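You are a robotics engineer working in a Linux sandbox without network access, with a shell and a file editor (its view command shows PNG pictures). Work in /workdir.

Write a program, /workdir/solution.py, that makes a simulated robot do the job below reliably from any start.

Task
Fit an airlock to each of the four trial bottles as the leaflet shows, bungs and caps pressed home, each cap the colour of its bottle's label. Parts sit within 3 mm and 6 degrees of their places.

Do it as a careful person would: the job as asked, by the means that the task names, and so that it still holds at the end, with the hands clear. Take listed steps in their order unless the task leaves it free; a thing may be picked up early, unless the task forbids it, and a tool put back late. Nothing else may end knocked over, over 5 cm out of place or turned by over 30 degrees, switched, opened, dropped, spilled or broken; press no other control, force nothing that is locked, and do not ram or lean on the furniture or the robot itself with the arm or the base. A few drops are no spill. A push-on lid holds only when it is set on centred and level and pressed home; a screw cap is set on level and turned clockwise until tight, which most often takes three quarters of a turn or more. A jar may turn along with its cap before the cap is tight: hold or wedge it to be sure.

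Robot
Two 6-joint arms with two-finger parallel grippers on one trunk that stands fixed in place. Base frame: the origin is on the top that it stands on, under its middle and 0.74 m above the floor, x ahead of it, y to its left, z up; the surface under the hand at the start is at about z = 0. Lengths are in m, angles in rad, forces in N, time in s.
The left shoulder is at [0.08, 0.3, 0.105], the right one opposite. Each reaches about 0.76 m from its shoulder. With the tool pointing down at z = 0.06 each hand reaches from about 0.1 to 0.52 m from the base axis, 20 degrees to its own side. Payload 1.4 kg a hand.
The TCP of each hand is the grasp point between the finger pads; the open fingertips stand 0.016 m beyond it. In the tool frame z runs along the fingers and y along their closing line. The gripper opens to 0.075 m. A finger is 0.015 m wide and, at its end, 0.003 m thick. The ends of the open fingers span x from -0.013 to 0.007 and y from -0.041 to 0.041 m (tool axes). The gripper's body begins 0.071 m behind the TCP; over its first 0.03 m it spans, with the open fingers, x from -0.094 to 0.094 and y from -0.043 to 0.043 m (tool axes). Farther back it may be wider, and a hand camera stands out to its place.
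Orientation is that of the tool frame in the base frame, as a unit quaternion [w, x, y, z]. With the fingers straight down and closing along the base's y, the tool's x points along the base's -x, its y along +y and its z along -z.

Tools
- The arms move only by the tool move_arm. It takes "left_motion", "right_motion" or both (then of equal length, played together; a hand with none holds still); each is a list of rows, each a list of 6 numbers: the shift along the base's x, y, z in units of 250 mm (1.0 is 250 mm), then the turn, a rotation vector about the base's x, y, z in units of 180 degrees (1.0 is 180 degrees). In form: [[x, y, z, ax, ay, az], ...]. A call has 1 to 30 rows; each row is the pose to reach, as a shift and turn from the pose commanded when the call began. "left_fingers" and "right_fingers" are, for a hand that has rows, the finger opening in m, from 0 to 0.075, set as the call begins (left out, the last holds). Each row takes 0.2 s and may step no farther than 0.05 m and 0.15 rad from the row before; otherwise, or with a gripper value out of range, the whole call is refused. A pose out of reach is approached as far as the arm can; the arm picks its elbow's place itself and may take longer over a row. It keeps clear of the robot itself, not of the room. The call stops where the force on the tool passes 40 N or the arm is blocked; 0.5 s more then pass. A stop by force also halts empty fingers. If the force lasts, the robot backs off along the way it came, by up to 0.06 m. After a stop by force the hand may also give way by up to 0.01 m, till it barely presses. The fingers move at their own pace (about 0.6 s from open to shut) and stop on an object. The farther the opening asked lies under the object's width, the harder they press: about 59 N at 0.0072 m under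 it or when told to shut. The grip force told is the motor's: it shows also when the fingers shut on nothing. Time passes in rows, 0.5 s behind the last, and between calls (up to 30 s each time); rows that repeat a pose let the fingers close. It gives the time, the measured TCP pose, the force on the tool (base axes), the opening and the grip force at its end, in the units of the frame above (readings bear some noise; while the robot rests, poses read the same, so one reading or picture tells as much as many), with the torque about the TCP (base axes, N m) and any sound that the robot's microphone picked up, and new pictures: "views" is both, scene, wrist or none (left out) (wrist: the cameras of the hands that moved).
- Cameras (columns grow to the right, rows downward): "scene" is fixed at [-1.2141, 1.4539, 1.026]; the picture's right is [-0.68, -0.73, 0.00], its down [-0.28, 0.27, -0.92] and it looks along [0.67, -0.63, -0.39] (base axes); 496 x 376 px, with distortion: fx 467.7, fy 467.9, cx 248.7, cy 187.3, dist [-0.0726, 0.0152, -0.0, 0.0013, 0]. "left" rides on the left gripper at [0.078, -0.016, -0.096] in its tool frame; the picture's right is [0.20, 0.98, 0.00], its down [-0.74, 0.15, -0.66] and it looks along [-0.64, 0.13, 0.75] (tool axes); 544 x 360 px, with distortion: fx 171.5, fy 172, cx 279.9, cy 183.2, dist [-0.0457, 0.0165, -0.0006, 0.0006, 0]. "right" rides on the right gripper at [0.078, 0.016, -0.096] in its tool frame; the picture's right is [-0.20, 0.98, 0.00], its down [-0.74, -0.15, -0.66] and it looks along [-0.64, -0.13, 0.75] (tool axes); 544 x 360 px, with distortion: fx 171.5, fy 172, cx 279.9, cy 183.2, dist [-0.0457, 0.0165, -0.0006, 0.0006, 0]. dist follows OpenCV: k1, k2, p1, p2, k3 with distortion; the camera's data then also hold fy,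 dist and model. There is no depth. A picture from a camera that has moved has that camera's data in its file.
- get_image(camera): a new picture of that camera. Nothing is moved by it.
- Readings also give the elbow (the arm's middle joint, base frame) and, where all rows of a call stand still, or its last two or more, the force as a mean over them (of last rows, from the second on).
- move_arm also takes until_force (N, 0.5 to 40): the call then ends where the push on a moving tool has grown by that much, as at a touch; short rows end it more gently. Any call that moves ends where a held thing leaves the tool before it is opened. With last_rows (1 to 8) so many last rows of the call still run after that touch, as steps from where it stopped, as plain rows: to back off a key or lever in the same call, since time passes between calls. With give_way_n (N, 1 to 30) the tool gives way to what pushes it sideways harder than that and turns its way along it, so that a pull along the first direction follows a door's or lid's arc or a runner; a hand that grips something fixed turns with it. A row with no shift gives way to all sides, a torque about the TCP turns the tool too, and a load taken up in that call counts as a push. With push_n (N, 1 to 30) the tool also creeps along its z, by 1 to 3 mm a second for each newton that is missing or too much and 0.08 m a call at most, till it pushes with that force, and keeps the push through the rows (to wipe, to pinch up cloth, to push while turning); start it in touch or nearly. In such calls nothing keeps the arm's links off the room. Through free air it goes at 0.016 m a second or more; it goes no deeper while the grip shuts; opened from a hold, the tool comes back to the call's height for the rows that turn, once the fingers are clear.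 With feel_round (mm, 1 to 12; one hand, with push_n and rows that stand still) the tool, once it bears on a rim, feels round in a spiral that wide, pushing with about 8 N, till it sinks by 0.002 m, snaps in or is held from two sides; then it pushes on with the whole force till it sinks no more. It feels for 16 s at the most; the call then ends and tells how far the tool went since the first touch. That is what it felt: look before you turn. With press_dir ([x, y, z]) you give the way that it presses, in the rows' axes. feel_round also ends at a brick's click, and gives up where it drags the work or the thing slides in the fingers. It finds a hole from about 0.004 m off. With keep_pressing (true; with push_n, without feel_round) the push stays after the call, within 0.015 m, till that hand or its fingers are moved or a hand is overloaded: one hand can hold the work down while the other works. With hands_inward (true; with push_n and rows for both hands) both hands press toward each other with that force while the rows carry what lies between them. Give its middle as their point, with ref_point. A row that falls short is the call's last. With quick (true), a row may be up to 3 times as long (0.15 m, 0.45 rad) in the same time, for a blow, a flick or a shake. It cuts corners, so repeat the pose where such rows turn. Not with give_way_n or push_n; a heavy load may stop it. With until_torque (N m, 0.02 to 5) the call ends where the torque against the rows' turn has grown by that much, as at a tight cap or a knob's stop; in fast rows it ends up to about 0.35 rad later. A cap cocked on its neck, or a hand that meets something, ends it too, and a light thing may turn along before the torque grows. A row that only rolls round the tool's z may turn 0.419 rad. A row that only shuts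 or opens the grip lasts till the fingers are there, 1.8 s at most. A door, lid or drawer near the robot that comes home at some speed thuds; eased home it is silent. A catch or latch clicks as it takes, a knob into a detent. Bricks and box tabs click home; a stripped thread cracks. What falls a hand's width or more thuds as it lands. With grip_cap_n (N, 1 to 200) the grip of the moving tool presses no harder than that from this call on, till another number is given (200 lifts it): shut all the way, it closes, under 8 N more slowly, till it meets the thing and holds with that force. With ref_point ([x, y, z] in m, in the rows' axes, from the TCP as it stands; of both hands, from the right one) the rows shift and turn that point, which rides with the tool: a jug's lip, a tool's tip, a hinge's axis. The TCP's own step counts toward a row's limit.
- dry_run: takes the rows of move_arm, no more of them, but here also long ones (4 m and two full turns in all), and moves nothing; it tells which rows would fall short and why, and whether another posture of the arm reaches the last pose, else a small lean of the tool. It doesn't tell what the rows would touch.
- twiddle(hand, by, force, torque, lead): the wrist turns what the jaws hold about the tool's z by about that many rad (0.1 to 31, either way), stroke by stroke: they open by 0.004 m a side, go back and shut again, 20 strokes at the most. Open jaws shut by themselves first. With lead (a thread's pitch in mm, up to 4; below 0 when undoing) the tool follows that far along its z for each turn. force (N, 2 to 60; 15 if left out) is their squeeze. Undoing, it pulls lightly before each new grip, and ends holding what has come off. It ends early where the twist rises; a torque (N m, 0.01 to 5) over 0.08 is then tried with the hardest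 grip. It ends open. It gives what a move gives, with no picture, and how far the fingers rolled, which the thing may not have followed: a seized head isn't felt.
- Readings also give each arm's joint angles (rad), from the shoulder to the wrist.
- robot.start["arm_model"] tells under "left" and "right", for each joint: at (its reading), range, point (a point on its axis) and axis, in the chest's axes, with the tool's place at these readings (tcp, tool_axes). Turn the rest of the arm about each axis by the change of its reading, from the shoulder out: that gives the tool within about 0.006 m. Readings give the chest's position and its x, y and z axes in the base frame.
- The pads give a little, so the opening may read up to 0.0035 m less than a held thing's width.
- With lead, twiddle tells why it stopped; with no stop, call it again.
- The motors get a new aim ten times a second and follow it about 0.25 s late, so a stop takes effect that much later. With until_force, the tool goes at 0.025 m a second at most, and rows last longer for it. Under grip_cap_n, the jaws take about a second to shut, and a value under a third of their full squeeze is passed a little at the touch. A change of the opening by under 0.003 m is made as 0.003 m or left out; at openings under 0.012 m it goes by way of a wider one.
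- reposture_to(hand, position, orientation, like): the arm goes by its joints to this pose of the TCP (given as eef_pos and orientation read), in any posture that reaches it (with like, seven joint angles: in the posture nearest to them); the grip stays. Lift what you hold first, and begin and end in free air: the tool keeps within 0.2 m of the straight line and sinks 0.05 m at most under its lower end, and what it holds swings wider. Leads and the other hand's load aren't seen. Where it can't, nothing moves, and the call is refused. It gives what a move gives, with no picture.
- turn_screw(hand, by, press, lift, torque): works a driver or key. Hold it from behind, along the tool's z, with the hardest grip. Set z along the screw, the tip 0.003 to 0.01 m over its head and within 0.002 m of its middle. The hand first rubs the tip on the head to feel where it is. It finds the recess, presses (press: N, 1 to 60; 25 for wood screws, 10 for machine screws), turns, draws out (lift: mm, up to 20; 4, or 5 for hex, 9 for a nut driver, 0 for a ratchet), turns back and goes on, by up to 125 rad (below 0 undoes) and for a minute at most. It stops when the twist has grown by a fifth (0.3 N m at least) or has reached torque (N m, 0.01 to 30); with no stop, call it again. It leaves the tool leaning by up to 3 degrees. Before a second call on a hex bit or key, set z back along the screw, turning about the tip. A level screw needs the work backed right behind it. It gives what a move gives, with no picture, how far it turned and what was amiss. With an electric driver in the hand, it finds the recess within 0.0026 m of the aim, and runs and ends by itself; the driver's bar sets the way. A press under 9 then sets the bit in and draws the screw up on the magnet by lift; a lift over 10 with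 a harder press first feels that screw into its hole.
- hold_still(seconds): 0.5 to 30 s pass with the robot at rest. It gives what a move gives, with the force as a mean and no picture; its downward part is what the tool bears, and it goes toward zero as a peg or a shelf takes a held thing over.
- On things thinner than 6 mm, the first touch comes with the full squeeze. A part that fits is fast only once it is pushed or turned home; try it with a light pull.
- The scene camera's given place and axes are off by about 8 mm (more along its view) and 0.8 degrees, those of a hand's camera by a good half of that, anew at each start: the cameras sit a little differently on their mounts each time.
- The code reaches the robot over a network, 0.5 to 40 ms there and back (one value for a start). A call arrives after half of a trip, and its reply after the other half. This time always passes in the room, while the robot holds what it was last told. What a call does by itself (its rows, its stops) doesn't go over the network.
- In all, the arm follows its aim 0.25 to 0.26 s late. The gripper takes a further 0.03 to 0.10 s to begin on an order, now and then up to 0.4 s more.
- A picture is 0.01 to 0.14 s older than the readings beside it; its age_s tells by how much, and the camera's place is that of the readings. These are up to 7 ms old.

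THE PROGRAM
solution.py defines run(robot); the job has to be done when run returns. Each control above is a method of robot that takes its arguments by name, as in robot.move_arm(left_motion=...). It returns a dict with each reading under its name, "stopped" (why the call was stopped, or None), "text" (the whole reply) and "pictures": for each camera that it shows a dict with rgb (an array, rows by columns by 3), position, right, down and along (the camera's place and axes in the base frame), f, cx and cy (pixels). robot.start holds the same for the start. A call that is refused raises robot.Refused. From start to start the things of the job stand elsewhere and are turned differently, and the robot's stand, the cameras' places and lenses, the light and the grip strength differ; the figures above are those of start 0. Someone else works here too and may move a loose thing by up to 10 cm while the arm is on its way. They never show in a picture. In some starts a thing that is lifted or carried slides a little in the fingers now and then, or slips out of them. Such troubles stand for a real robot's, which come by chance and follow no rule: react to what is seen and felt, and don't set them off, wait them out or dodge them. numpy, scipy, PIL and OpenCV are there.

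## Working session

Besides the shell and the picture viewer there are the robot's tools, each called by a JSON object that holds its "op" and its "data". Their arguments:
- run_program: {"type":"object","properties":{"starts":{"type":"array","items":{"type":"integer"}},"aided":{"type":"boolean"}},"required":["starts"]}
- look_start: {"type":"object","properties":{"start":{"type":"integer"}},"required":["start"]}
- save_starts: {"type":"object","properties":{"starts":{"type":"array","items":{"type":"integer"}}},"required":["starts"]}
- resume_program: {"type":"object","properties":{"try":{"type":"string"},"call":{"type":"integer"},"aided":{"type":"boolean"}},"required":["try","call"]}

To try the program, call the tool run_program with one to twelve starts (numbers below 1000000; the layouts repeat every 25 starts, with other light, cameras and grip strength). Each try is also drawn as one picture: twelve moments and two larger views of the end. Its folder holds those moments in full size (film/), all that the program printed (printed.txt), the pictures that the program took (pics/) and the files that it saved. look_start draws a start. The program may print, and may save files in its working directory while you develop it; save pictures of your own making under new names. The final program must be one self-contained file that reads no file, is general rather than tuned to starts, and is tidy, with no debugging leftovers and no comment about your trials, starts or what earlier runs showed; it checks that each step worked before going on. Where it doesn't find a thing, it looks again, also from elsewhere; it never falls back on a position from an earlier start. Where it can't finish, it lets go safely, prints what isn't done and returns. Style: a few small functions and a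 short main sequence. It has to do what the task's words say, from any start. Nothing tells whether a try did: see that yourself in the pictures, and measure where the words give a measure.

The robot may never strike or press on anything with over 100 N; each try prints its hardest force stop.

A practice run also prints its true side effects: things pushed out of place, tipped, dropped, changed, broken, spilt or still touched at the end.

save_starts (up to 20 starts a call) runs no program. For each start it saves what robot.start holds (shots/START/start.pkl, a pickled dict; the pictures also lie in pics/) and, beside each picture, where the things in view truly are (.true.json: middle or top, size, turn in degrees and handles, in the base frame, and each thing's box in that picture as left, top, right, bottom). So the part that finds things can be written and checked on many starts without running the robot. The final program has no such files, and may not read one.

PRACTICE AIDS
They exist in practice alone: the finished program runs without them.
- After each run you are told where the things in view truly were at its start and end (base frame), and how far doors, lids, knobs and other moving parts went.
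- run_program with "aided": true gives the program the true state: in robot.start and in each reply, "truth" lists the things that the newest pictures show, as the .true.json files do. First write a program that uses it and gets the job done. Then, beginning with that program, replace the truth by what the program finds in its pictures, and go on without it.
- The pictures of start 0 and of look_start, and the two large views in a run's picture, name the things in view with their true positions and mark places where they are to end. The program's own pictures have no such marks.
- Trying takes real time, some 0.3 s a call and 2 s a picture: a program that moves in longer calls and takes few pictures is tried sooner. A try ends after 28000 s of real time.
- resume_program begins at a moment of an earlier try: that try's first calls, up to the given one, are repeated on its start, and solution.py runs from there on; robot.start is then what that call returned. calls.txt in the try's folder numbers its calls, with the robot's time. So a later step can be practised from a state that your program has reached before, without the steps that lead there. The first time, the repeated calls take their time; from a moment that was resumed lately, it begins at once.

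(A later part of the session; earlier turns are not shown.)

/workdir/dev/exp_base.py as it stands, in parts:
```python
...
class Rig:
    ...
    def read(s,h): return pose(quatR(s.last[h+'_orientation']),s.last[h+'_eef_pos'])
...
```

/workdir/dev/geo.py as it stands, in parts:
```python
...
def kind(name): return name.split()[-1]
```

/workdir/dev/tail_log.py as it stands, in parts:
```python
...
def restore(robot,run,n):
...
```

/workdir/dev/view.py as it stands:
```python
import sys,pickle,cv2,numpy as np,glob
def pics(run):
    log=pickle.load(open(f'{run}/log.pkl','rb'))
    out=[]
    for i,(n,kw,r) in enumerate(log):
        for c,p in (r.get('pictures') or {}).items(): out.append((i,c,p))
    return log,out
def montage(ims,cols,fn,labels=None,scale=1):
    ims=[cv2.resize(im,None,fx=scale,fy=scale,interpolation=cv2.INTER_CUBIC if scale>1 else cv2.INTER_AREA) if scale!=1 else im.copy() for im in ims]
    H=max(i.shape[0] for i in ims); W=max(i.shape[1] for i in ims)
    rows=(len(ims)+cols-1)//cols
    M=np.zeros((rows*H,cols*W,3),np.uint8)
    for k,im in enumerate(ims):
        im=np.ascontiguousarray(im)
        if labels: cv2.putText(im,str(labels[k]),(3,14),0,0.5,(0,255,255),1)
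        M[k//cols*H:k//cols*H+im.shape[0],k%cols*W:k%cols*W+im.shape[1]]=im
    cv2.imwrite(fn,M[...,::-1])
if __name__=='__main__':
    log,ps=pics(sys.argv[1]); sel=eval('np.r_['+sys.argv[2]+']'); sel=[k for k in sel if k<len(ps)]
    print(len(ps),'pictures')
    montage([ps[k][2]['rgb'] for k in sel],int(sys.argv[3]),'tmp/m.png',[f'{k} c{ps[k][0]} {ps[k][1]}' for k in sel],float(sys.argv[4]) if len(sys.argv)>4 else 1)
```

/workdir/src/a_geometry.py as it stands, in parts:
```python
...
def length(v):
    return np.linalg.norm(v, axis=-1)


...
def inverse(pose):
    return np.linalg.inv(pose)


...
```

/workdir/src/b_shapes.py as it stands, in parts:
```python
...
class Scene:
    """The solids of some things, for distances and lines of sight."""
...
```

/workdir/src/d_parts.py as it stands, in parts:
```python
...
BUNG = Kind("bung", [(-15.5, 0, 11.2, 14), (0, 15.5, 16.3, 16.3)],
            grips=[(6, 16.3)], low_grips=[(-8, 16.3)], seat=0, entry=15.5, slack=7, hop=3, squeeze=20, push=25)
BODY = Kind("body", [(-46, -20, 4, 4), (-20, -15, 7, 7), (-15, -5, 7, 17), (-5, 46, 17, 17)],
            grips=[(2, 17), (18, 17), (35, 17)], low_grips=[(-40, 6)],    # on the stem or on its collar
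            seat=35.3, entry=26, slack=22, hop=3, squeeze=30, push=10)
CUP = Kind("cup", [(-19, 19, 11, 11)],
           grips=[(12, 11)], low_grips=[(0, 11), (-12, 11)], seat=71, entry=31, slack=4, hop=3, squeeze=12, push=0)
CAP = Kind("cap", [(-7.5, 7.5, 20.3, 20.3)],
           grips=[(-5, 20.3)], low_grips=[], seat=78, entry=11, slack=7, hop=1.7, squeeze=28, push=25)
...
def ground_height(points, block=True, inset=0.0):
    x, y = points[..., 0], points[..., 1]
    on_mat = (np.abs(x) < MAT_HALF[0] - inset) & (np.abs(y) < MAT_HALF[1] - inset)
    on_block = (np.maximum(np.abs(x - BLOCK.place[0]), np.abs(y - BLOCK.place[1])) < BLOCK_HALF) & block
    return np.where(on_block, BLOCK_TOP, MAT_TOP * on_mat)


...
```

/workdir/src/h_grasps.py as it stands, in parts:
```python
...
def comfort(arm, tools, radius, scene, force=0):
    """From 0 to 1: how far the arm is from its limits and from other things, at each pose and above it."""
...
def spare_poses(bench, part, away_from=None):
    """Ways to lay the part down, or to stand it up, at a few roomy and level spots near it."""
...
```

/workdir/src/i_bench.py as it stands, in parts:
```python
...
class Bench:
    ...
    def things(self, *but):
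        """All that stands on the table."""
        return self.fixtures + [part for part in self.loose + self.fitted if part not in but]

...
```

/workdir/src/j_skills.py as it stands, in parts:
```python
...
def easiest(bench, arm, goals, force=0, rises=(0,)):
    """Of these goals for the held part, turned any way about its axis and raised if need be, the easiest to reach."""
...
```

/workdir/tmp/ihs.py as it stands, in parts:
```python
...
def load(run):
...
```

```bash
cd /workdir && cat tmp/capmove2.py; ls runs | tr '\n' ' ' | cut -c1-3000; sed -n 1,60p src/d_parts.py
```

```text
import sys,re,gc
from lib import *
np.set_printoptions(precision=0)
ok=[];bad=[];fin=[]
for run in sorted(r for p in sys.argv[1].split(',') for r in glob.glob(f'runs/{p}*')):
    name=os.path.basename(run); T=open(run+'/trace.txt').read().splitlines()
    F=[(int(l.split()[0][1:]),i) for i,l in enumerate(T) if 'FIT' in l]
    if len(F)<16 or name=='037_start320': continue
    log=[r.get('truth') or [] for _,_,r in pickle.load(open(run+'/log.pkl','rb'))]
    bungs={round(t['centre'][1]/.02+.25):np.array(t['centre']) for ts in log[:F[11][0]] for t in ts if t['name'].endswith('bung') and abs(t['centre'][2]-.146)<.0006}
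    N=sorted(bungs.values(),key=lambda p:p[1])
    if len(N)!=4: print(name,'?',len(N)); continue
    def cup(k,upto):
        for n in range(upto,0,-1):
            for t in log[n]:
                p=np.array(t['centre'])
                if t['name'].endswith('cup') and .19<p[2]<.2 and length(p[:2]-N[k][:2])<.012: return (p-N[k])[:2]*1000,n
    for j in range(4):
        a,na=cup(j,F[11][0]); b,nb=cup(j,len(log)-1); seg=T[F[11+j][1]:F[12+j][1]]
        fails=sum('slide False' in l for l in seg); rg=sum('REGRIP' in l for l in seg); fin.append(length(b))
        (bad if fails or rg else ok).append(b-a)
        if fails or rg or length(a-b)>1.5: print(name[:3],name[9:],j,a,b,'f',fails,'r',rg,'' if nb>F[12+j][0]-5 else 'unseen',end=' | ')
print(); print(len(ok),np.round(np.std(ok,0),2).tolist(),len(bad),np.round(np.std(bad,0),2).tolist(),np.unique(np.round(fin,1),return_counts=True)[1],np.unique(np.round(fin,1)).tolist())
002_start1 004_start2 005_start1 005_start10 005_start21 006_start2 007_start100 007_start101 007_start103 007_start105 008_start102 008_start104 008_start106 008_start107 008_start108 008_start109 008_start110 008_start111 008_start112 008_start113 008_start114 008_start115 009_start100 010_start100 011_start100 012_start100 013_start100 014_start100 015_start100 016_start100 017_start100 018_start100 019_start100 020_start100 020_start116 020_start117 020_start118 021_start116 022_start105 022_start106 022_start109 022_start114 022_start117 022_start118 022_start119 022_start120 022_start121 022_start122 022_start123 022_start124 023_start105 024_start105 025_start105 026_start105 027_start105 028_start101 028_start102 028_start104 028_start106 028_start111 028_start116 028_start117 028_start118 028_start120 028_start121 028_start122 028_start124 029_start101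 029_start102 029_start103 029_start104 029_start106 029_start107 029_start111 029_start113 029_start117 029_start119 029_start121 029_start122 030_start101 030_start102 030_start104 030_start113 031_start101 031_start102 031_start113 032_start100 032_start106 032_start107 032_start108 032_start109 032_start110 032_start112 032_start114 032_start115 032_start121 032_start122 032_start123 033_start107 034_start107 035_start200 035_start201 036_start100 036_start104 036_start106 036_start108 036_start109 036_start112 036_start115 036_start117 036_start120 036_start121 036_start123 036_start124 037_start303 037_start305 037_start307 037_start310 037_start311 037_start313 037_start314 037_start316 037_start318 037_start319 037_start320 037_start322 038_start300 038_start301 038_start302 038_start304 038_start306 038_start308 038_start309 038_start312 038_start314 038_start316 038_start320 038_start345 039_start400 039_start401 039_start402 039_start403 039_start404 039_start405 039_start406 039_start407 039_start408 039_start409 039_start410 039_start411 040_start405 041_start405 042_start405 043_start405 044_start403 044_start405 044_start406 044_start412 044_start413 044_start414 044_start415 044_start416 044_start417 044_start418 044_start419 044_start420 045_start513 045_start514 045_start515 045_start516 045_start517 045_start518 045_start519 045_start520 045_start521 045_start522 045_start523 045_start524 046_start520 047_start516 048_start521 049_start524 050_start513 051_start514 052_start519 053_start517 054_start517 054_start519 054_start520 055_start614 055_start615 055_start616 055_start617 055_start618 055_start619 055_start620 055_start621 055_start622 055_start623 055_start624 055_start625 056_start620 057_start620 058_start620 059_start614 060_start616 061_start620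 062_start620 063_start620 064_start620 065_start620 066_start620 067_start620 068_start620 069_start620 071_start1120 071_start1270 071_start1320 071_start1345 071_start1395 071_start620 072_start1345 
# ---------------------------------------------------------------------------- the parts


class Kind:
    """A kind of part, with z up as it is fitted and lengths in mm.

    sections: bottom, top and their radii. grips: heights down to which the fingers reach, with the radii there;
    the low ones will do to move the part about, but not to fit it.
    seat: height of its middle over the neck as it is let go. entry: how far it goes in to get there.
    slack: how much of that may be left to pressing. hop: how far aside to try next if it does not go in.
    squeeze and push: the forces, in N, to hold it and to bring it home.
    """

    def __init__(self, name, sections, grips, low_grips, seat, entry, slack, hop, squeeze, push):
        sections = np.array(sections) / 1000
        self.grips, self.low = np.array(grips + low_grips) / 1000, slice(len(grips), None)
        self.seat, self.entry, self.slack, self.hop = np.array([seat, entry, slack, hop]) / 1000
        self.squeeze, self.push = squeeze, push
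        self.name, self.shape = name, sum((cone(*s) for s in sections[1:]), cone(*sections[0]))
        rims = np.c_[sections[:, :2].ravel(), sections[:, 2:].ravel()]
        self.half_length, self.radius = rims.max(0)
        heights = np.linspace(-1, 1, int(self.half_length / 0.003) + 2) * (self.half_length - 0.002)
        radii = np.interp(heights, *rims.T)
        self.weight_height, self.bulk_height = (np.average(heights, weights=radii ** power) for power in (1, 3))
        self.balls = np.c_[np.outer(heights, UP), radii]
        self.balls[:, 3] = np.minimum(radii, self.half_length - np.abs(heights) + 0.006)
        self.skin = np.array([[r * np.cos(t), r * np.sin(t), h] for h, r in [*rims, *zip(heights, radii)]
                              for t in np.linspace(0, 2 * np.pi, 20, endpoint=False)])
        self.outlines = np.array([self.outline_from(angle) for angle in np.radians(np.arange(5, 180, 10))])

    def bulk(self, poses):
        """The middle of the part's thick end, which is what stands out in a picture."""
        return poses[..., :3, 3] + self.bulk_height * poses[..., :3, 2]

    def outline_from(self, angle, count=48):
        """Evenly spread points and normals of the outline, for an eye that far from z toward x."""
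        eye, thing = 0.25 * np.array([np.sin(angle), 0, np.cos(angle)]), Thing(self.shape, np.eye(4))
        points, _, outward = thing.contour(eye)
        outer = ~Scene([thing]).hides(eye, eye + 2 * (points + 0.0015 * outward - eye))
        points, outward = points[outer], outward[outer]
        rays, chosen = unit(points - eye), [0]
        while len(chosen) < count:
            chosen.append(np.argmin((rays @ rays[chosen].T).max(1)))
        return points[chosen], outward[chosen]


BUNG = Kind("bung", [(-15.5, 0, 11.2, 14), (0, 15.5, 16.3, 16.3)],
            grips=[(6, 16.3)], low_grips=[(-8, 16.3)], seat=0, entry=15.5, slack=7, hop=3, squeeze=20, push=25)
BODY = Kind("body", [(-46, -20, 4, 4), (-20, -15, 7, 7), (-15, -5, 7, 17), (-5, 46, 17, 17)],
            grips=[(2, 17), (18, 17), (35, 17)], low_grips=[(-40, 6)],    # on the stem or on its collar
            seat=35.3, entry=26, slack=22, hop=3, squeeze=30, push=10)
CUP = Kind("cup", [(-19, 19, 11, 11)],
           grips=[(12, 11)], low_grips=[(0, 11), (-12, 11)], seat=71, entry=31, slack=4, hop=3, squeeze=12, push=0)
CAP = Kind("cap", [(-7.5, 7.5, 20.3, 20.3)],
           grips=[(-5, 20.3)], low_grips=[], seat=78, entry=11, slack=7, hop=1.7, squeeze=28, push=25)
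MOUTH_HEIGHT = NECK_HEIGHT + BODY.seat + BODY.half_length    # of a fitted body
CUP_DEPTH = 0.011                                           # of a fitted cup's top under that mouth
CAP_COLOURS = ("red", "yellow", "green", "blue")
ALL_PARTS = [(BUNG, "bung"), (BODY, "body"), (CUP, "cup")] * 4 + [(CAP, colour) for colour in CAP_COLOURS]
```

```bash
cd /workdir && export PYTHONPATH=dev:$PYTHONPATH && (ulimit -v 3000000; timeout 500 python3 tmp/capmove2.py 036,037,038,044,071 2>&1 | tail -5)
```

```text
036 120 1 [1. 0.] [1. 0.] f 8 r 0  | 036 121 1 [0. 0.] [2. 0.] f 3 r 0  | 037 307 3 [ 0. -1.] [ 0. -2.] f 5 r 0  | 037 311 1 [0. 0.] [0. 0.] f 1 r 0  | 037 313 1 [0. 0.] [0. 0.] f 1 r 0  | 037 314 2 [-1. -1.] [0. 0.] f 1 r 0  | 037 314 3 [0. 0.] [-2. -3.] f 0 r 0  | 038 301 2 [1. 0.] [ 0. -3.] f 1 r 0  | 038 306 3 [0. 0.] [-1.  1.] f 1 r 0  | 038 308 0 [0. 0.] [0. 0.] f 1 r 0  | 038 312 2 [1. 1.] [1. 1.] f 1 r 0  | 044 415 1 [0. 1.] [-1.  1.] f 2 r 0  | 044 417 2 [ 1. -2.] [-1. -1.] f 0 r 0  | 044 420 3 [0. 0.] [0. 1.] f 4 r 0  | 071 1120 1 [-1. -1.] [-2. -2.] f 1 r 0  | 071 1320 2 [0. 1.] [0. 1.] f 1 r 0  | 071 1320 3 [-1.  0.] [-1.  0.] f 1 r 0  | 071 620 0 [-1. -1.] [-1. -1.] f 1 r 0  | 071 620 3 [-1.  0.] [1. 1.] f 4 r 0  | 
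195 [0.47, 0.51] 17 [0.87, 0.94] [68 93 39  4  4  1  1  2] [0.0, 1.0, 1.4, 2.0, 2.2, 2.8, 3.0, 3.6]
```

```bash
cd /workdir && cat src/i_bench.py src/h_grasps.py
```

```text
# ---------------------------------------------------------------------------- the bench

SEARCH_PLACES = [np.array([x, y, 0.02]) for x in (-0.19, 0.08) for y in (-0.42, -0.26, -0.09, 0.09, 0.26, 0.42)]
ROUND_ABOUT = 0.012 * np.vstack([np.zeros(3), np.eye(3), -np.eye(3)])


class Bench:
    """What is known of the arms, the furniture and the parts."""

    def __init__(self, robot):
        self.arms = left, right = Arm(robot, "left"), Arm(robot, "right")
        left.other, right.other = right, left
        self.fixtures, self.loose, self.fitted, self.not_there = list(FURNITURE), [], [], []
        self.rack = None
        self.backdrops = [WALLS]    # what pale parts are hard to make out against
        self.strictness = 1.0       # lowered whenever a whole search fails

    def survey(self):
        """Calibrate both arms and find the rack, the leaflet and the parts. Returns the colours of the labels."""
        rounds = {arm: look_round(arm) for arm in self.arms}
        self.rack = find_rack(rounds)
        self.fixtures += self.rack.things
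        views, scene = sum(rounds.values(), []), Scene(self.fixtures)
        for arm in self.arms:
            self.take_bearings(arm, rounds[arm], scene)
        self.backdrops.append(find_leaflet(views, scene))
        self.fixtures.append(self.backdrops[-1])
        for _ in range(2):
            self.find_missing(views)
        return read_labels(self.rack.necks, views, scene)

    def take_bearings(self, arm, views, scene):
        arm.model.fit(views, self.landmarks(), scene, [9, 6, 4, 3, 2, 2])
        arm.table_colour = table_colour(views, scene)
        for view in views:
            view.table_colour = arm.table_colour
        foot = arm.model.foot[:3, 3] * [1, 1, 0]
        self.fixtures.append(Thing(cone(0, 0.15, 0.055) + box(0.045, 0.105, 0, 0.025), frame(foot)))
        self.fixtures.append(Thing(cone(0, 0.9, 0.04), frame(foot - arm.foot)))

    def things(self, *but):
        """All that stands on the table."""
        return self.fixtures + [part for part in self.loose + self.fitted if part not in but]

    def around(self, arm, *but):
        """All that an arm has to keep clear of."""
        return self.things(*but) + [arm.other.as_thing()]

    def landmarks(self):
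        return BOARD + self.rack.marks + [part for part in self.fitted if part.kind in (BUNG, BODY)]

    def fitted_at(self, place):
        """The parts that are fitted to the bottle under a place, by kind."""
        return {part.kind: part for part in self.fitted if length((part.place - place)[:2]) < 0.02}

    def missing(self):
        wanted = list(ALL_PARTS)
        for part in self.loose + self.fitted + [arm.load for arm in self.arms if arm.load]:
            wanted.remove((part.kind, part.colour))
        return wanted

    def find_missing(self, views):
        found = find_parts(self.missing(), views, self.things() + self.not_there, 0.33 * self.strictness)
        for part in found:
            if part.kind is CUP:
                part.sure = turn_closed_end_up(part, views, Scene(self.things())) > 1 and part.axis[2] > 0.9
        self.loose += found

    def search(self, near):
        """Look over the table, from a place outward, until no part is missing."""
        views = []
        for place in [near] + sorted(SEARCH_PLACES, key=lambda place: length(place - near)):
            if not self.missing():
                return
            views += self.look_at(place, UP, 0.22)
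            if len(views) > 1:
                self.find_missing(views)
        self.not_there, self.strictness = [], max(0.85 * self.strictness, 0.6)

    def go(self, arm, joints):
        """Bring the arm to these joint angles, after the other arm has made way if it must."""
        if joint_slack(joints) < -0.03:
            raise Trouble(f"the {arm.side} arm cannot reach that far")
        line = np.linspace(arm.joints, joints, 12)[1:]
        crowded = arm.clearance(line, Scene([arm.other.as_thing()])).min() < 0.015
        stops = [] if crowded else route(arm, joints, Scene(self.around(arm)))
        if not stops:
            self.park(arm.other)
            stops = route(arm, joints, Scene(self.around(arm)))
        if not stops:
            raise arm.held_up(joints, "there is no free way")
        follow(arm, stops)

    def park(self, arm):
        follow(arm, route(arm, posture(arm, REST), Scene(self.around(arm))))

    def back_off(self, arm):
        """Draw the hand out straight: upward with a load, else on the line that gets it clear soonest."""
        tool, share = arm.tool, np.linspace(0, 1, 5)[:, None]
        ways = np.vstack([UP] if arm.load else [share * UP - (1 - share) * tool[:3, 2], tool[:3, 0], tool[:3, 0] + UP])
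        lines = shifted(tool, unit(ways)[:, None] * np.arange(0, 0.08, 0.005)[:, None])
        joints = arm.model.joints(lines)
        room = arm.clearance(joints, Scene(self.around(arm)))
        room = np.where(joint_slack(joints) > 0, room.clip(None, 0.019), -0.02)
        best = np.argmax(room.sum(1) + 10 * room[:, 1:9].min(1))
        if room[best].argmax():
            arm.glide(lines[best, room[best].argmax()])

    def look(self, arm):
        view = arm.look()
        held = [part for each in self.arms for part in each.held()]
        arm.model.fit([view], self.landmarks(), Scene(self.around(arm) + held), [4, 3, 2, 2])
        return view

    def viewpoint(self, arm, place, axis, distance, subject, earlier):
        """A merit and joint angles for a clear view of a place: slanting down, about along the axis,
        and from another side than the earlier views.
        """
        ways, rolls = unit(RANDOM.normal(0, 1, (8000, 3)) + UP), RANDOM.uniform(-np.pi, np.pi, (8000, 1))
        cameras = frame_along(place + ways * distance * RANDOM.uniform(0.9, 1.7, (8000, 1)), -ways)
        cameras[:, :3, :3] @= turn(rolls * UP) @ turn([-0.45, 0, 0])
        joints = np.vstack([arm.joints, arm.model.joints(cameras @ inverse(arm.model.mount))])
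        joints = joints[arm.readiness(joints) > 0.5]
        cameras = arm.model.camera(joints)
        sight, travel = cameras[:, :3, 3] - place, length(joints - arm.joints)
        aside = unit(carry(inverse(cameras), place[None])[:, 0]) - [0, -0.435, 0.9]
        merit = (ramp(length(aside * [0.5, 1, 1]), 0.22, 0.12)
                 * ramp(np.abs(unit(sight) @ axis), 0.1, 0.75) * ramp(np.abs(unit(sight)[:, 2] - 0.6), 0.6, 0.15)
                 * ramp(np.abs(length(sight) - distance), 0.35, 0.02) * ramp(travel, 12, 0))
        for view in earlier:
            merit *= 0.1 + 0.9 * ramp(length(unit(sight) - unit(view.eye - place)), 0.15, 0.8)
        best, screens = np.argsort(-merit)[:600], Scene(self.around(arm, subject))
        scene = Scene(self.around(arm) + [Thing(arm.other.as_thing().shape, frame(-LIFT * UP))])
        merit = merit[best] * ramp(arm.clearance(joints[best], scene), 0.02, 0.03)
        merit *= np.mean([~screens.hides(point, cameras[best, :3, 3]) for point in place + ROUND_ABOUT], 0) ** 2
        merit *= 1 - 0.6 * Scene(self.backdrops).hides(place, place - sight[best] * place[2] / sight[best, 2:])
        return merit.max(), joints[best[merit.argmax()]]

    def nearer_first(self, place):
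        return sorted(self.arms, key=lambda arm: length(arm.model.foot[:3, 3] - place))

    def look_at(self, place, axis, distance, subject=None, earlier=()):
        """A picture of a place by the nearer empty hand that can get a good one, if any can."""
        for arm, avoided in itertools.product(self.nearer_first(place), (earlier, earlier, ())):
            merit, joints = (0, None) if arm.load else self.viewpoint(arm, place, axis, distance, subject, avoided)
            if merit > 0.04:
                with suppress(Trouble):
                    follow(arm, route(arm, joints, Scene(self.around(arm))))
                    return [self.look(arm)]
        return []
# ---------------------------------------------------------------------------- choosing grasps

YAWS = np.radians(np.arange(-180, 180, 10))
PITCHES = np.radians([*range(-140, -60, 10), *range(-60, 60, 5), *range(60, 141, 10)])
LIFT, ROOM = 0.04, 0.006
FINGERTIP = np.array([[0.007, 0, 0.013], [-0.006, 0, 0.013]])


def grasps(kind):
    """Tool poses in the part's frame, by grip, hold and yaw about its axis, and how good each hold is."""
    pitch, depth = (a.ravel() for a in np.meshgrid(PITCHES, [0.003, 0.007, 0.01]))
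    pinch = np.c_[np.full_like(depth, -0.001), 0 * depth, depth]
    down = np.c_[np.sin(pitch), 0 * pitch, np.cos(pitch)]
    height = kind.grips[:, :1] + dot(FINGERTIP[:, None] - pinch, down).max(0)
    poses = frame(height[..., None, None] * UP, hand_rotation(YAWS, pitch[:, None])) @ frame(-pinch)[:, None]
    liking = (1 - (depth / 0.014) ** 3) * (1 - 0.2 * np.abs(np.abs(pitch) - 0.5))
    return poses, liking * 0.85 ** np.arange(len(kind.grips))[:, None]


def comfort(arm, tools, radius, scene, force=0):
    """From 0 to 1: how far the arm is from its limits and from other things, at each pose and above it."""
    joints = arm.model.joints(shifted(tools[..., None, :, :], np.linspace(0, LIFT, 3)[:, None] * UP))
    ease = arm.readiness(joints).min(-1) * ramp(np.abs(tools[..., 2, 1]), 0.8, 0)
    able = ease > 0
    if able.any():
        pressing = arm.bent(joints[able, 0], tools[able, :3, 3], force)
        centres, radii = arm.balls(arm.model.links(joints[able]), 2 * (radius + ROOM))
        gaps = scene.gaps(centres, radii)
        room = ramp((gaps / np.clip(0.5 * radii, 0.002, 0.012)).min((1, 2)), 0.2, 1.2) * (0.7 + 10 * gaps.mean((1, 2)))
        room *= ramp(arm.own_room(joints[able], 2 * (radius + ROOM)).min(1), 0.002, 0.018)
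        room *= ramp(arm.own_room(pressing, 2 * radius), -0.015, 0.005)
        ease[able] *= room * ramp(joint_slack(pressing), -0.1, 0.08)
    return ease


class Stop:
    """A pose for a part, with the comfort of each arm's grasps there."""

    def __init__(self, bench, part, pose, force=0, without=None):
        self.part, self.pose, (self.grasps, self.liking) = part, pose, grasps(part.kind)
        scene = Scene(bench.things(part, without))
        self.ease = np.array([[comfort(arm, tools, radius, scene, force)
                               for tools, radius in zip(pose @ self.grasps, part.kind.grips[:, 1])]
                              for arm in bench.arms])


class Move:
    """The best way for either arm to bring a part from one stop to another."""

    def __init__(self, bench, start, end):
        merits = np.sqrt(start.ease.max(-1) * end.ease.max(-1)) * start.liking
        side, grip, hold = np.unravel_index(merits.argmax(), merits.shape)
        self.merit, self.arm, self.part, self.goal = merits.max(), bench.arms[side], start.part, end.pose
        self.grasp = start.grasps[grip, hold, start.ease[side, grip, hold].argmax()]
        self.radius = start.part.kind.grips[grip, 1]


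def best_of(moves):
    return max(moves, key=lambda move: move.merit)


def spare_poses(bench, part, away_from=None):
    """Ways to lay the part down, or to stand it up, at a few roomy and level spots near it."""
    spots = np.mgrid[-0.25:0.13:0.015, -0.48:0.46:0.015, 0:1].reshape(3, -1).T
    spots[:, 2], level = ground_height(spots), turn(YAWS[::4, None] * UP)[:, 0]
    spots = spots[np.ptp(ground_height(spots[:, None] + (part.kind.half_length + 0.015) * level), axis=1) == 0]
    scene, chosen = Scene([thing for thing in bench.things(part) if thing not in (MAT, TABLE)]), []
    merit = 2 * scene.gaps(spots, part.kind.half_length + 0.02) + scene.gaps(spots + 0.09 * UP, 0.06)
    merit -= 0.05 * length(spots - part.place) + (length(spots - away_from.place) < 0.18 if away_from else 0)
    for _ in range(3):
        chosen.append(spots[merit.argmax()])
        merit[length(spots - chosen[-1]) < 0.1] = -1
    if part.kind is BODY:
        axes = level
    elif part.axis[2] < -0.5:
        axes = np.vstack([level, UP, -UP])
    else:
        axes = UP[None] if part.kind is CAP else np.vstack([level, UP])
    return resting(part.kind, frame_along(np.array(chosen)[:, None], axes).reshape(-1, 4, 4))


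def detour(bench, part, end=None, away_from=None):
    """The best move to a spare pose, such that the part can go on from there to the end."""
    start, moves = Stop(bench, part, part.pose), []
    for stop in (Stop(bench, part, pose) for pose in spare_poses(bench, part, away_from)):
        moves.append(Move(bench, start, stop))
        moves[-1].merit *= 0.05 + 0.7 * (Move(bench, stop, end).merit if end else 0)
    return best_of(moves)


def clearing(bench, part):
    """Moves that take a neighbour away from the part, rated by how much easier that makes it to get at."""
    for neighbour in [other for other in bench.loose if 0 < length(other.place - part.place) < 0.15]:
        move = detour(bench, neighbour, away_from=part)
        move.merit *= 0.1 + Stop(bench, part, part.pose, without=neighbour).ease.max()
        yield move


def plan(bench, parts, goal):
    """Move one of the parts to the goal; failing that, to where it is easier to take, or clear its neighbour."""
    end = Stop(bench, parts[0], goal, parts[0].kind.push)
    end.ease[:, parts[0].kind.low] = 0
    move = best_of(Move(bench, Stop(bench, part, part.pose), end) for part in parts)
    if move.merit < 0.35:
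        move = best_of([move] + [detour(bench, part, end) for part in parts])
    if move.merit < 0.02:
        move = best_of([move, *clearing(bench, move.part)])
    if not move.merit:
        raise Trouble("neither hand can get at the part")
    return move
```

```bash
cd /workdir && sed -n 60,100p src/d_parts.py; sed -n 85,230p src/e_arms.py; cat dev/sum.py; cat dev/tail_log.py
```

```text
class Part(Thing):
    def __init__(self, kind, pose, colour):
        super().__init__(kind.shape, pose, colour)
        self.kind, self.sure = kind, True


def ground_height(points, block=True, inset=0.0):
    x, y = points[..., 0], points[..., 1]
    on_mat = (np.abs(x) < MAT_HALF[0] - inset) & (np.abs(y) < MAT_HALF[1] - inset)
    on_block = (np.maximum(np.abs(x - BLOCK.place[0]), np.abs(y - BLOCK.place[1])) < BLOCK_HALF) & block
    return np.where(on_block, BLOCK_TOP, MAT_TOP * on_mat)


def resting(kind, poses):
    """The poses, raised or lowered until the part touches the ground.

    A body's stem stands in the block's holes. At the mat's edge there is leeway: a cup that fell off it lies
    up against it, and a level cap may jut out over it by half.
    """
    points, rise = carry(poses, kind.skin), poses[..., 2, 2, None]
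    inset = 0.004 * (kind is CUP) * (np.abs(rise) < 0.5) - 0.006 * (kind is CAP) * (rise > 0.99)
    ground = ground_height(points, (kind is not BODY) | (rise < 0.95), inset)
    return shifted(poses, (ground - points[..., 2]).max(-1)[..., None] * UP)


def toppled(kind, poses):
    """The resting poses, tilted until the part's weight sinks no farther."""
    tilts = np.pad([[0, 0]] + [[np.cos(t), np.sin(t)] for t in np.arange(8) * np.pi / 4], [(0, 0), (3, 1)])
    for angle in [0.05] * 12 + [0.025, 0.012, 0.006]:
        tries = resting(kind, nudged(poses[:, None], angle * tilts))
        heights = tries[..., 2, 3] + kind.weight_height * tries[..., 2, 2] + 0.001 * angle * length(tilts)
        poses = tries[np.arange(len(poses)), heights.argmin(1)]
    return poses


def view_weights(views, place, scene):
    """How much each view can tell about a place; the six best count."""
    weights = np.array([view.sees(place[None], scene)[0] * ramp(length(view.eye - place), 0.6, 0.15) ** 2
                        for view in views])
                self.aim = self.reading
                self.knocks += "left the tool" not in reply["stopped"]
                return reply["stopped"]
            if short := re.search(r"out of reach.*?row (\d+): (.*?); short by ([\d.]+) m", reply["text"]):
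                self.aim = as_far_as(path, int(short[1]), float(short[3]))
                return short[2]
            if self.load and fingers is None and not self.holds():
                return f"the {self.load.kind.name} has slipped"

    def swing(self, joints, **options):
        """Go straight in joint space."""
        start = joints_for(self.aim)
        samples = tool_at(start + np.linspace(0, 1, 21)[:, None] * (joints - start))
        steps = step_between(samples[:-1], samples[1:])
        count = int(30 * max(length(steps[:, :3]).max() / 0.04, length(steps[:, 3:]).max() / 0.13)) + 1
        aims = tool_at(start + np.append(eased(count), 1)[:, None] * (joints - start))
        stopped = self.send(aims, **options)
        miss = step_between(self.aim, self.reading)
        self.aim = nudged(self.aim, 0.5 * miss)
        if stopped or length(miss[:3]) > 0.02 or length(miss[3:]) > 0.1:
            self.aim = self.reading
            raise self.held_up(joints, stopped or "it fell short")

    def move(self, aims):
        stopped = self.send(aims)
        if stopped:
            raise self.held_up(self.joints, stopped)

    def held_up(self, joints, why):
        """The trouble to report. The posture is shunned from now on, unless it is only that the load slipped."""
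        if not self.load or self.holds():
            self.shunned.append(joints)
        return Trouble(f"the {self.side} arm was held up: {why}", self.tool[:3, 3])

    def step_to(self, tool):
        joints = self.model.joints(tool)
        if joint_slack(joints) < -0.03:
            raise Trouble(f"the {self.side} arm cannot reach that far")
        return step_between(tool_at(self.joints), tool_at(joints))

    def move_by(self, step, pace=0.012):
        count = int(1.5 * max(length(step[:3]) / pace, length(step[3:]) / 0.1)) + 1
        self.move(nudged(self.aim, np.append(eased(count), 1)[:, None] * step))

    def glide(self, tool, pace=0.012):
        """Go straight to a pose nearby, making up for what the arm misses its aim by at present."""
        self.move_by(self.step_to(tool), pace)

    def settle(self, tool, point=np.zeros(3), tolerance=0.0005):
        """Bring a point of the hand right over its place. Friction repeats itself if the hand comes from above."""
        for attempt in range(14):
            miss = carry(tool, point[None])[0] - carry(self.tool, point[None])[0]
            if attempt and length(miss * [1, 1, 0.4]) < tolerance * (1 + 0.06 * attempt):
                return
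            step = self.step_to(tool if attempt < 2 else shifted(self.tool, miss.clip(-0.002, 0.002)))
            aim = nudged(self.aim, step * (0.7 if attempt else 1))
            self.move(shifted(aim, np.array([[0.005], [0.005], [0.0025], [0], [0]]) * UP))

    def bent(self, joints, point, force):
        """The aim that makes the soft joints, at these angles, press the point straight down."""
        links = self.model.links(joints)[..., :6, :, :]
        axes = (links[..., :3, :3] @ AXES[..., None])[..., 0]
        return joints - force * np.cross(axes, point[..., None, :] - links[..., :3, 3])[..., 2] / STIFFNESS

    def press(self, joints, point, force):
        """Returns whether the arm could build up the force."""
        start, end = joints_for(self.aim), self.bent(joints, point, force)
        count = int(np.abs(end - start).max() / 0.03) + 2
        return not self.send(tool_at(start + np.append(eased(count), 1)[:, None] * (end - start)))

    def set_fingers(self, opening, **options):
        self.send([self.aim] * 2, opening, **options)

    def grab(self, part, radius):
        """Close the fingers on a part where it has this radius."""
        self.send([self.aim] * 7, fingers=0, grip_cap_n=part.kind.squeeze)
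        self.load, self.grip, self.radius = part, inverse(self.tool) @ part.pose, radius
        self.grip[1, 3] = 0

    def holds(self):
        return -0.009 < self.opening - 2 * self.radius < 0.004 and self.opening > 0.003

    def tip(self):
        """The held part's lower end, in the tool's frame."""
        return self.grip[:3, 3] - self.load.kind.half_length * self.grip[:3, 2]

    def tool_joints(self, pose):
        """The joint angles that bring the held part to a pose."""
        return self.model.joints(pose @ inverse(self.grip))

    def look(self):
        picture = self.robot.get_image(camera=self.side)["pictures"][self.side]
        view = View(picture, self.joints, self.model.camera(self.joints), self.table_colour)
        self.blank_out(view, self.tool)
        return view

    def blank_out(self, view, tool):
        """Mark what this hand, at that pose, covers in a view."""
        for corners in (PALM, *((FINGER + [0, self.opening / 2, 0]) * [1, side, 1] for side in (1, -1))):
            hull = cv2.convexHull(view.project(carry(tool, corners)).round().astype(np.int32))
            cv2.fillConvexPoly(view.free, hull, 0)
            cv2.polylines(view.free, [hull], True, 0, 4)

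    def held(self):
        """The part in the fingers, if any, at its present pose."""
        if self.load:
            self.load.pose = self.tool @ self.grip
        return [self.load] if self.load else []

    def balls(self, links, opening):
        """Centres and radii of balls that cover the arm, given the frames of its links."""
        finger = FINGER_BALLS + [0, opening / 2, 0, 0]
        camera = np.append(carry(self.model.mount, CAMERA_BALL[None, :3]), CAMERA_BALL[3])
        hand = np.vstack([finger, finger * [1, -1, 1, 1], HAND_BALLS, camera])
        groups = {**LINK_BALLS, 6: hand}
        centres = np.concatenate([carry(links[..., i, :, :], group[:, :3]) for i, group in groups.items()], -2)
        return centres, np.concatenate([group[:, 3] for group in groups.values()])

    def readiness(self, joints):
        """From 0 to 1: how far joint angles are from the arm's limits, from those that it shuns,
        and from a stretched elbow or a wrist bent far aside, where its readings are least true.
        """
        apart = length(joints[..., None, :] - np.reshape(self.shunned, (-1, 6))).min(-1, initial=1)
        accuracy = ramp(joints[..., 2], 0.45, 0.95) * ramp(np.abs(joints[..., 4]), 1.55, 0.85)
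        return ramp(joint_slack(joints), 0.03, 0.2) * ramp(apart, 0.1, 0.5) * accuracy

    def own_room(self, joints, opening):
        """How far the wrist and the hand keep from this arm's foot and upper arm, as the robot reckons it."""
        links, first = link_frames(joints), len(LINK_BALLS[1]) + len(LINK_BALLS[2])
        centres, radii = self.balls(links, opening)
        centres, radii = centres[..., first:, :], radii[first:]
        beside_arm = carry(inverse(links[..., 1, :, :]), centres)
        return np.minimum(FOOT.gaps(centres, radii), UPPER_ARM.gaps(beside_arm, radii)).min(-1)

    def clearance(self, joints, scene):
        """The least distance of the arm and its load from the scene and from the arm itself."""
        gaps = scene.gaps(*self.balls(self.model.links(joints), self.opening)).min(-1)
        gaps = np.minimum(gaps, self.own_room(joints, self.opening) + 0.008)
        if self.load:
            balls, poses = self.load.kind.balls, self.model.tool(joints) @ self.grip
            gaps = np.minimum(gaps, scene.gaps(carry(poses, balls[:, :3]), balls[:, 3]).min(-1))
        return gaps

    def as_thing(self):
        centres, radii = self.balls(self.model.links(self.joints), self.opening)
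        return Thing(Shape(np.c_[centres, np.outer(radii, [1, 1, 0.85]), np.ones(len(radii))], []), np.eye(4))
import sys,re; sys.path.insert(0,'dev')
from lib import *
exec(open('dev/tail_log.py').read())
from collections import Counter
for run in sorted(r for p in sys.argv[1].split(',') for r in glob.glob(f'runs/{p}*')):
    name=os.path.basename(run); T=open(run+'/trace.txt').read().splitlines(); tr=Counter(); first={}
    for l in T:
        if 'TROUBLE' in l: k=l.split('TROUBLE ')[1][:60]; tr[k]+=1; first.setdefault(k,l.split()[0])
    s=f"{name[4:]} {T[-1].split()[0][:8]} fit {sum('FIT' in l and 'True' in l for l in T)} slidefail {sum('slide False' in l for l in T)} regrip {sum('REGRIP' in l for l in T)} detour {sum('DETOUR' in l for l in T)} replan {sum('close False' in l for l in T)} looks {sum('missing' in l for l in T)} alone {sum('hand 1' in l for l in T)}"
    log=pickle.load(open(run+'/log.pkl','rb')); cps=sorted(int(f.split('cp')[-1][:-4]) for f in glob.glob(run+'/cp*')); cups={}; rack=[]
    if cps:
        B,_=restore(None,name,cps[0]); o=board_origin(B)
        NECKS=B.rack.necks.copy()
        for n,kw,r in log:
            for t in r.get('truth',[]):
                p=np.array(t['centre'])-o; k=np.argmin(length(NECKS[:,:2]-p[:2]))
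                if t['name'].endswith('bung') and abs(p[2]-.146)<.001 and length(p[:2]-NECKS[k,:2])<.012: NECKS[k]=p
                if t['name'].endswith('cup') and .19<p[2]<.231 and length(p[:2]-NECKS[k,:2])<.012: cups[k]=((p-NECKS[k])[:2]*1000).round().astype(int).tolist()
                if 'stand' in t['name']: rack=((p[:2]-[-.06,0])*1000).round().astype(int).tolist()+[t['yaw']]
    print(s,'cups',*[str(cups.get(k,'-')).replace(' ','') for k in range(4)],'rack',*rack,'est',[l for l in T if 'labels' in l][0].split('rack')[-1])
    del log
    for k,v in tr.items(): print('     ',first[k],f'{v}x',k)
    if any('Traceback' in l or 'Error' in l for l in T): print('      ',*T[-4:],sep='\n       ')


import pickle, time, os, glob
np.set_printoptions(precision=1,suppress=True,linewidth=190)
SC=np.r_[[1000]*3,[57.3]*3]
LIMIT=1600
class Logged:
    def __init__(s,robot):
        s.robot=robot; s.start=robot.start; s.Refused=robot.Refused; s.log=[('start',{},robot.start)]; s.last=robot.start; s.truth=robot.start.get('truth',[]); s.base=0
    def __getattr__(s,name):
        def call(**kw):
            if s.n>LIMIT: raise RuntimeError('call limit')
            r=getattr(s.robot,name)(**kw); s.log.append((name,kw,r))
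            if 'time' in r: s.last=r
            if r.get('truth'): s.truth=r['truth']
            return r
        return call
    @property
    def n(s): return s.base+len(s.log)-1
    def save(s): pickle.dump(s.log,open('log.pkl','wb'))
class _P(pickle.Pickler):
    def persistent_id(s,o):
        if isinstance(o,Logged): return 'robot'
        if isinstance(o,type) and globals().get(o.__name__) is o: return o.__name__
        if isinstance(o,Kind): return o.name.upper()
        if isinstance(o,Thing):
            for k in ('MAT','TABLE','BLOCK'):
                if o is globals()[k]: return k
        if isinstance(o,np.ndarray) and o.dtype==np.float32 and o.shape==(360,544): return 'map'
def checkpoint(bench,extra=None):
    robot=bench.arms[0].robot; state={k:v for k,v in bench.__dict__.items() if k!='survey'}
    _P(open(f'cp{robot.n}.pkl','wb')).dump((state,extra))
def restore(robot,run,n):
    class U(pickle.Unpickler):
        def persistent_load(s,k): return robot if k=='robot' else None if k=='map' else Rack(RACK_BERTH).marks[0] if k=='RACK' else globals()[k]
    state,extra=U(open(f'/workdir/runs/{run}/cp{n}.pkl','rb')).load(); bench=Bench.__new__(Bench); bench.__dict__=state
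    if robot is not None: robot.base=n
    bench.__dict__.setdefault('rack',Rack(RACK_BERTH))
    bench.__dict__.setdefault('backdrops',[WALLS]+[f for f in bench.fixtures if len(f.shape.solids)==1 and abs(f.pose[0,2])>.3])
    for a,o in zip(bench.arms,bench.arms[::-1]): a.other=o; a.__dict__.setdefault('shunned',[np.full(6,9.)])
    return bench,extra
def board_origin(bench):
    a=bench.arms[0]; m=a.foot-a.model.foot[:3,3]
    return np.array([min((.305,.355),key=lambda x:abs(x-m[0])),min((-.1,-.05,0,.05,.1),key=lambda y:abs(y-m[1])),0])
def true_near(bench,part):
    "error (mm) of the part's place against the newest truth, true tilt, own tilt"
    T=[t for t in bench.arms[0].robot.truth if t['name'].endswith(part.kind.name)]
    if not T: return None
    o=board_origin(bench); t=min(T,key=lambda t:length(np.array(t['centre'])-o-part.place))
    return f"err {(part.place+o-t['centre'])*1000} tilt {np.degrees(np.arccos(part.axis[2].clip(-1,1))):.1f}/{t['tilt']} true {(np.array(t['centre'])-o)*1000}"
def force(arm): r=arm.robot.last; return np.array(r[arm.side+'_wrist_force'])
def gripf(arm): return arm.robot.last[arm.side+'_gripper_force']
```

```bash
cd /workdir && export PYTHONPATH=dev:$PYTHONPATH && cat > tmp/capdown.py <<'E'
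import sys,re
from lib import *
exec(open('dev/tail_log.py').read())
from collections import Counter
C=Counter()
for run in sorted(r for p in sys.argv[1].split(',') for r in glob.glob(f'runs/{p}*')):
    name=os.path.basename(run); cps=sorted(int(f.split('cp')[-1][:-4]) for f in glob.glob(run+'/cp*'))
    H=[h for h in pickle.load(open(run+'/hands.pkl','rb')) if h['kind']=='cap']; seen=set()
    for h in H:
        if h['colour'] in seen: continue
        seen.add(h['colour'])
        B,_=restore(None,name,max(c for c in cps if c<h['n'])); arm=B.arms[h['side']=='right']
        part=[p for p in B.loose if p.colour==h['colour']]
        if not part: continue
        part=part[0]; origin=part.pose; B.loose.remove(part); arm.load,arm.grip,arm.radius=part,h['new'],CAP.radius; part.pose=h['tool']@h['new']; arm.shunned=[]
        sp=spare_poses(B,part)
        try:
            g=easiest(B,arm,sp,rises=(0,.004,.01,.025)); rise=round((g[2,3]-ground_height(g[:3,3])-CAP.half_length)*1000)
            e=comfort(arm,(g@inverse(arm.grip))[None],arm.radius,Scene(B.things()))[0]
            C[rise]+=1
            if rise or e<.1: print(name,h['side'],h['colour'],'rise',rise,f'ease {e:.2f}',g[:3,3]*1000,f"pitch {np.degrees(np.arccos(-h['tool'][2,2])):.0f}")
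        except Trouble as t: C['fail']+=1; print(name,h['side'],h['colour'],'FAIL',sp[:,:3,3].ravel()*1000,origin[:3,3]*1000)
print(C)
E
(ulimit -v 3000000; timeout 550 python3 tmp/capdown.py 038,044,071 2>&1 | tail -40)
```

```text
044_start403 right red rise 10 ease 0.29 [-190.   105.    17.5] pitch 50
044_start405 right green rise 0 ease 0.02 [ 65.  -30.   16.5] pitch 34
044_start413 right blue rise 4 ease 0.98 [-130.  -255.    20.5] pitch 35
044_start413 right green rise 4 ease 0.97 [ 65.  -45.   20.5] pitch 34
044_start413 right yellow rise 4 ease 0.97 [ 65.  -60.   20.5] pitch 45
044_start413 right red rise 25 ease 0.54 [-190.    90.    32.5] pitch 55
044_start414 right blue rise 4 ease 0.98 [-130.  -255.    20.5] pitch 35
044_start414 right green rise 0 ease 0.07 [ 65.  -45.   16.5] pitch 34
044_start414 right yellow rise 4 ease 0.97 [ 65.  -60.   20.5] pitch 44
044_start414 right red rise 10 ease 0.27 [-190.   120.    17.5] pitch 50
044_start415 right blue rise 4 ease 0.97 [ -70.  -270.    20.5] pitch 34
044_start415 right yellow rise 0 ease 0.09 [65.  45.  16.5] pitch 40
044_start416 right blue rise 4 ease 0.98 [ -55.  -270.    20.5] pitch 35
044_start416 right yellow rise 4 ease 0.43 [ 65.  -60.   20.5] pitch 45
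044_start416 right red rise 10 ease 0.25 [-190.   105.    17.5] pitch 49
044_start417 right blue rise 4 ease 0.98 [ -55.  -270.    20.5] pitch 35
044_start417 right green rise 4 ease 0.97 [ 65.  -45.   20.5] pitch 35
044_start418 right yellow rise 4 ease 0.98 [65.  30.  20.5] pitch 35
044_start420 right green rise 4 ease 0.97 [ 65.  -45.   20.5] pitch 40
044_start420 right yellow rise 10 ease 0.35 [ 65.  -60.   26.5] pitch 50
044_start420 right red FAIL [  65.   120.    16.5 -190.    90.     7.5  -55.   270.    16.5] [  52.2 -387.9   13.4]
071_start1120 right blue rise 4 ease 0.95 [ -55.  -270.    20.5] pitch 35
071_start1120 right yellow rise 10 ease 0.06 [ 65.  -60.   26.5] pitch 50
071_start1120 right red rise 25 ease 0.12 [-190.    90.    32.5] pitch 60
071_start1270 right blue rise 4 ease 0.96 [ -55.  -270.    20.5] pitch 35
071_start1270 right green rise 4 ease 0.97 [ 65.  -60.   20.5] pitch 39
071_start1270 right yellow rise 25 ease 1.00 [ 65.  -60.   41.5] pitch 50
071_start1270 right red FAIL [  65.    90.    16.5 -190.    90.     7.5  -55.   270.    16.5] [  53.5 -388.2   13.4]
071_start1320 right blue rise 4 ease 0.98 [ -55.  -270.    20.5] pitch 34
071_start1320 right green rise 4 ease 0.98 [ 65.  -45.   20.5] pitch 40
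071_start1320 right yellow rise 25 ease 0.98 [ 65.  -60.   41.5] pitch 50
071_start1345 left blue rise 4 ease 0.96 [  65.  -120.    20.5] pitch 34
071_start1345 right green rise 4 ease 0.98 [ 65.  -45.   20.5] pitch 39
071_start1345 right yellow rise 25 ease 0.70 [ 65.  -60.   41.5] pitch 50
071_start1345 right red FAIL [  65.   120.    16.5 -190.    90.     7.5  -70.   270.    16.5] [  52.5 -387.    14. ]
071_start1395 right yellow rise 25 ease 0.98 [65.  15.  41.5] pitch 50
071_start1395 right red FAIL [  65.    90.    16.5 -190.    90.     7.5  -55.   270.    16.5] [  53.  -387.3   14. ]
071_start620 right yellow rise 25 ease 0.99 [65.   0.  41.5] pitch 50
071_start620 right red rise 25 ease 0.14 [-115.   255.    41.5] pitch 60
Counter({0: 63, 4: 33, 25: 10, 10: 9, 'fail': 5})
```

```bash
cd /workdir && export PYTHONPATH=dev:$PYTHONPATH && cat > tmp/capdown.py <<'E'
import sys,re
from lib import *
exec(open('dev/tail_log.py').read())
from collections import Counter
C=Counter(); K=dict(bung=BUNG,body=BODY,cup=CUP,cap=CAP)
def tryit(B,arm,goals):
    for r in (0,.004,.01,.025):
        try: g=easiest(B,arm,goals,rises=(r,)); return round(r*1000),comfort(arm,(g@inverse(arm.grip))[None],arm.radius,Scene(B.things()))[0]
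        except Trouble: pass
    return 'fail',0
for run in sorted(r for p in sys.argv[1].split(',') for r in glob.glob(f'runs/{p}*')):
    name=os.path.basename(run); cps=sorted(int(f.split('cp')[-1][:-4]) for f in glob.glob(run+'/cp*'))
    H=[h for h in pickle.load(open(run+'/hands.pkl','rb')) if h['kind'] in sys.argv[2].split()]; seen=set()
    for h in H:
        cp=max(c for c in cps if c<h['n'])
        if cp in seen: continue
        seen.add(cp)
        B,_=restore(None,name,cp); arm=B.arms[h['side']=='right']; nxt=[c for c in cps if c>cp]
        part=[p for p in B.loose if p.colour==h['colour']]
        if nxt and len(part)>1:
            B2,_=restore(None,name,nxt[0]); left=[p.place for p in B2.loose if p.colour==h['colour']]
            if left: part=[max(part,key=lambda p:length(np.array(left)-p.place).min())]
        if not part: continue
        part=part[0]; origin=part.pose; B.loose.remove(part); arm.load,arm.grip,arm.radius=part,h['new'],part.kind.grips[0,1]; part.pose=h['tool']@h['new']; arm.shunned=[]
        sp=spare_poses(B,part); a=tryit(B,arm,sp); b=tryit(B,arm,np.concatenate([sp,[origin]]))
        C[h['kind'],a[0],b[0]]+=1
for k in sorted(C,key=str): print(k,C[k])
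E
(ulimit -v 3000000; timeout 570 python3 tmp/capdown.py 038,044,071 'cap' > tmp/o1.txt 2>&1 &  timeout 570 python3 tmp/capdown.py 038,071 'bung body cup' > tmp/o2.txt 2>&1; wait; tail -30 tmp/o1.txt tmp/o2.txt 2>/dev/null || (cat tmp/o1.txt tmp/o2.txt))
```

```text
('cap', 'fail', 0) 5
('cap', 0, 0) 63
('cap', 10, 0) 7
('cap', 10, 4) 2
('cap', 25, 0) 9
('cap', 25, 4) 1
('cap', 4, 0) 12
('cap', 4, 4) 21
('body', 'fail', 'fail') 1
('body', 'fail', 0) 3
('body', 0, 0) 61
('body', 25, 0) 5
('body', 4, 0) 1
('body', 4, 4) 1
('bung', 0, 0) 71
('bung', 4, 4) 1
('cup', 0, 0) 60
('cup', 10, 10) 4
('cup', 25, 25) 2
('cup', 4, 0) 2
('cup', 4, 4) 4
```

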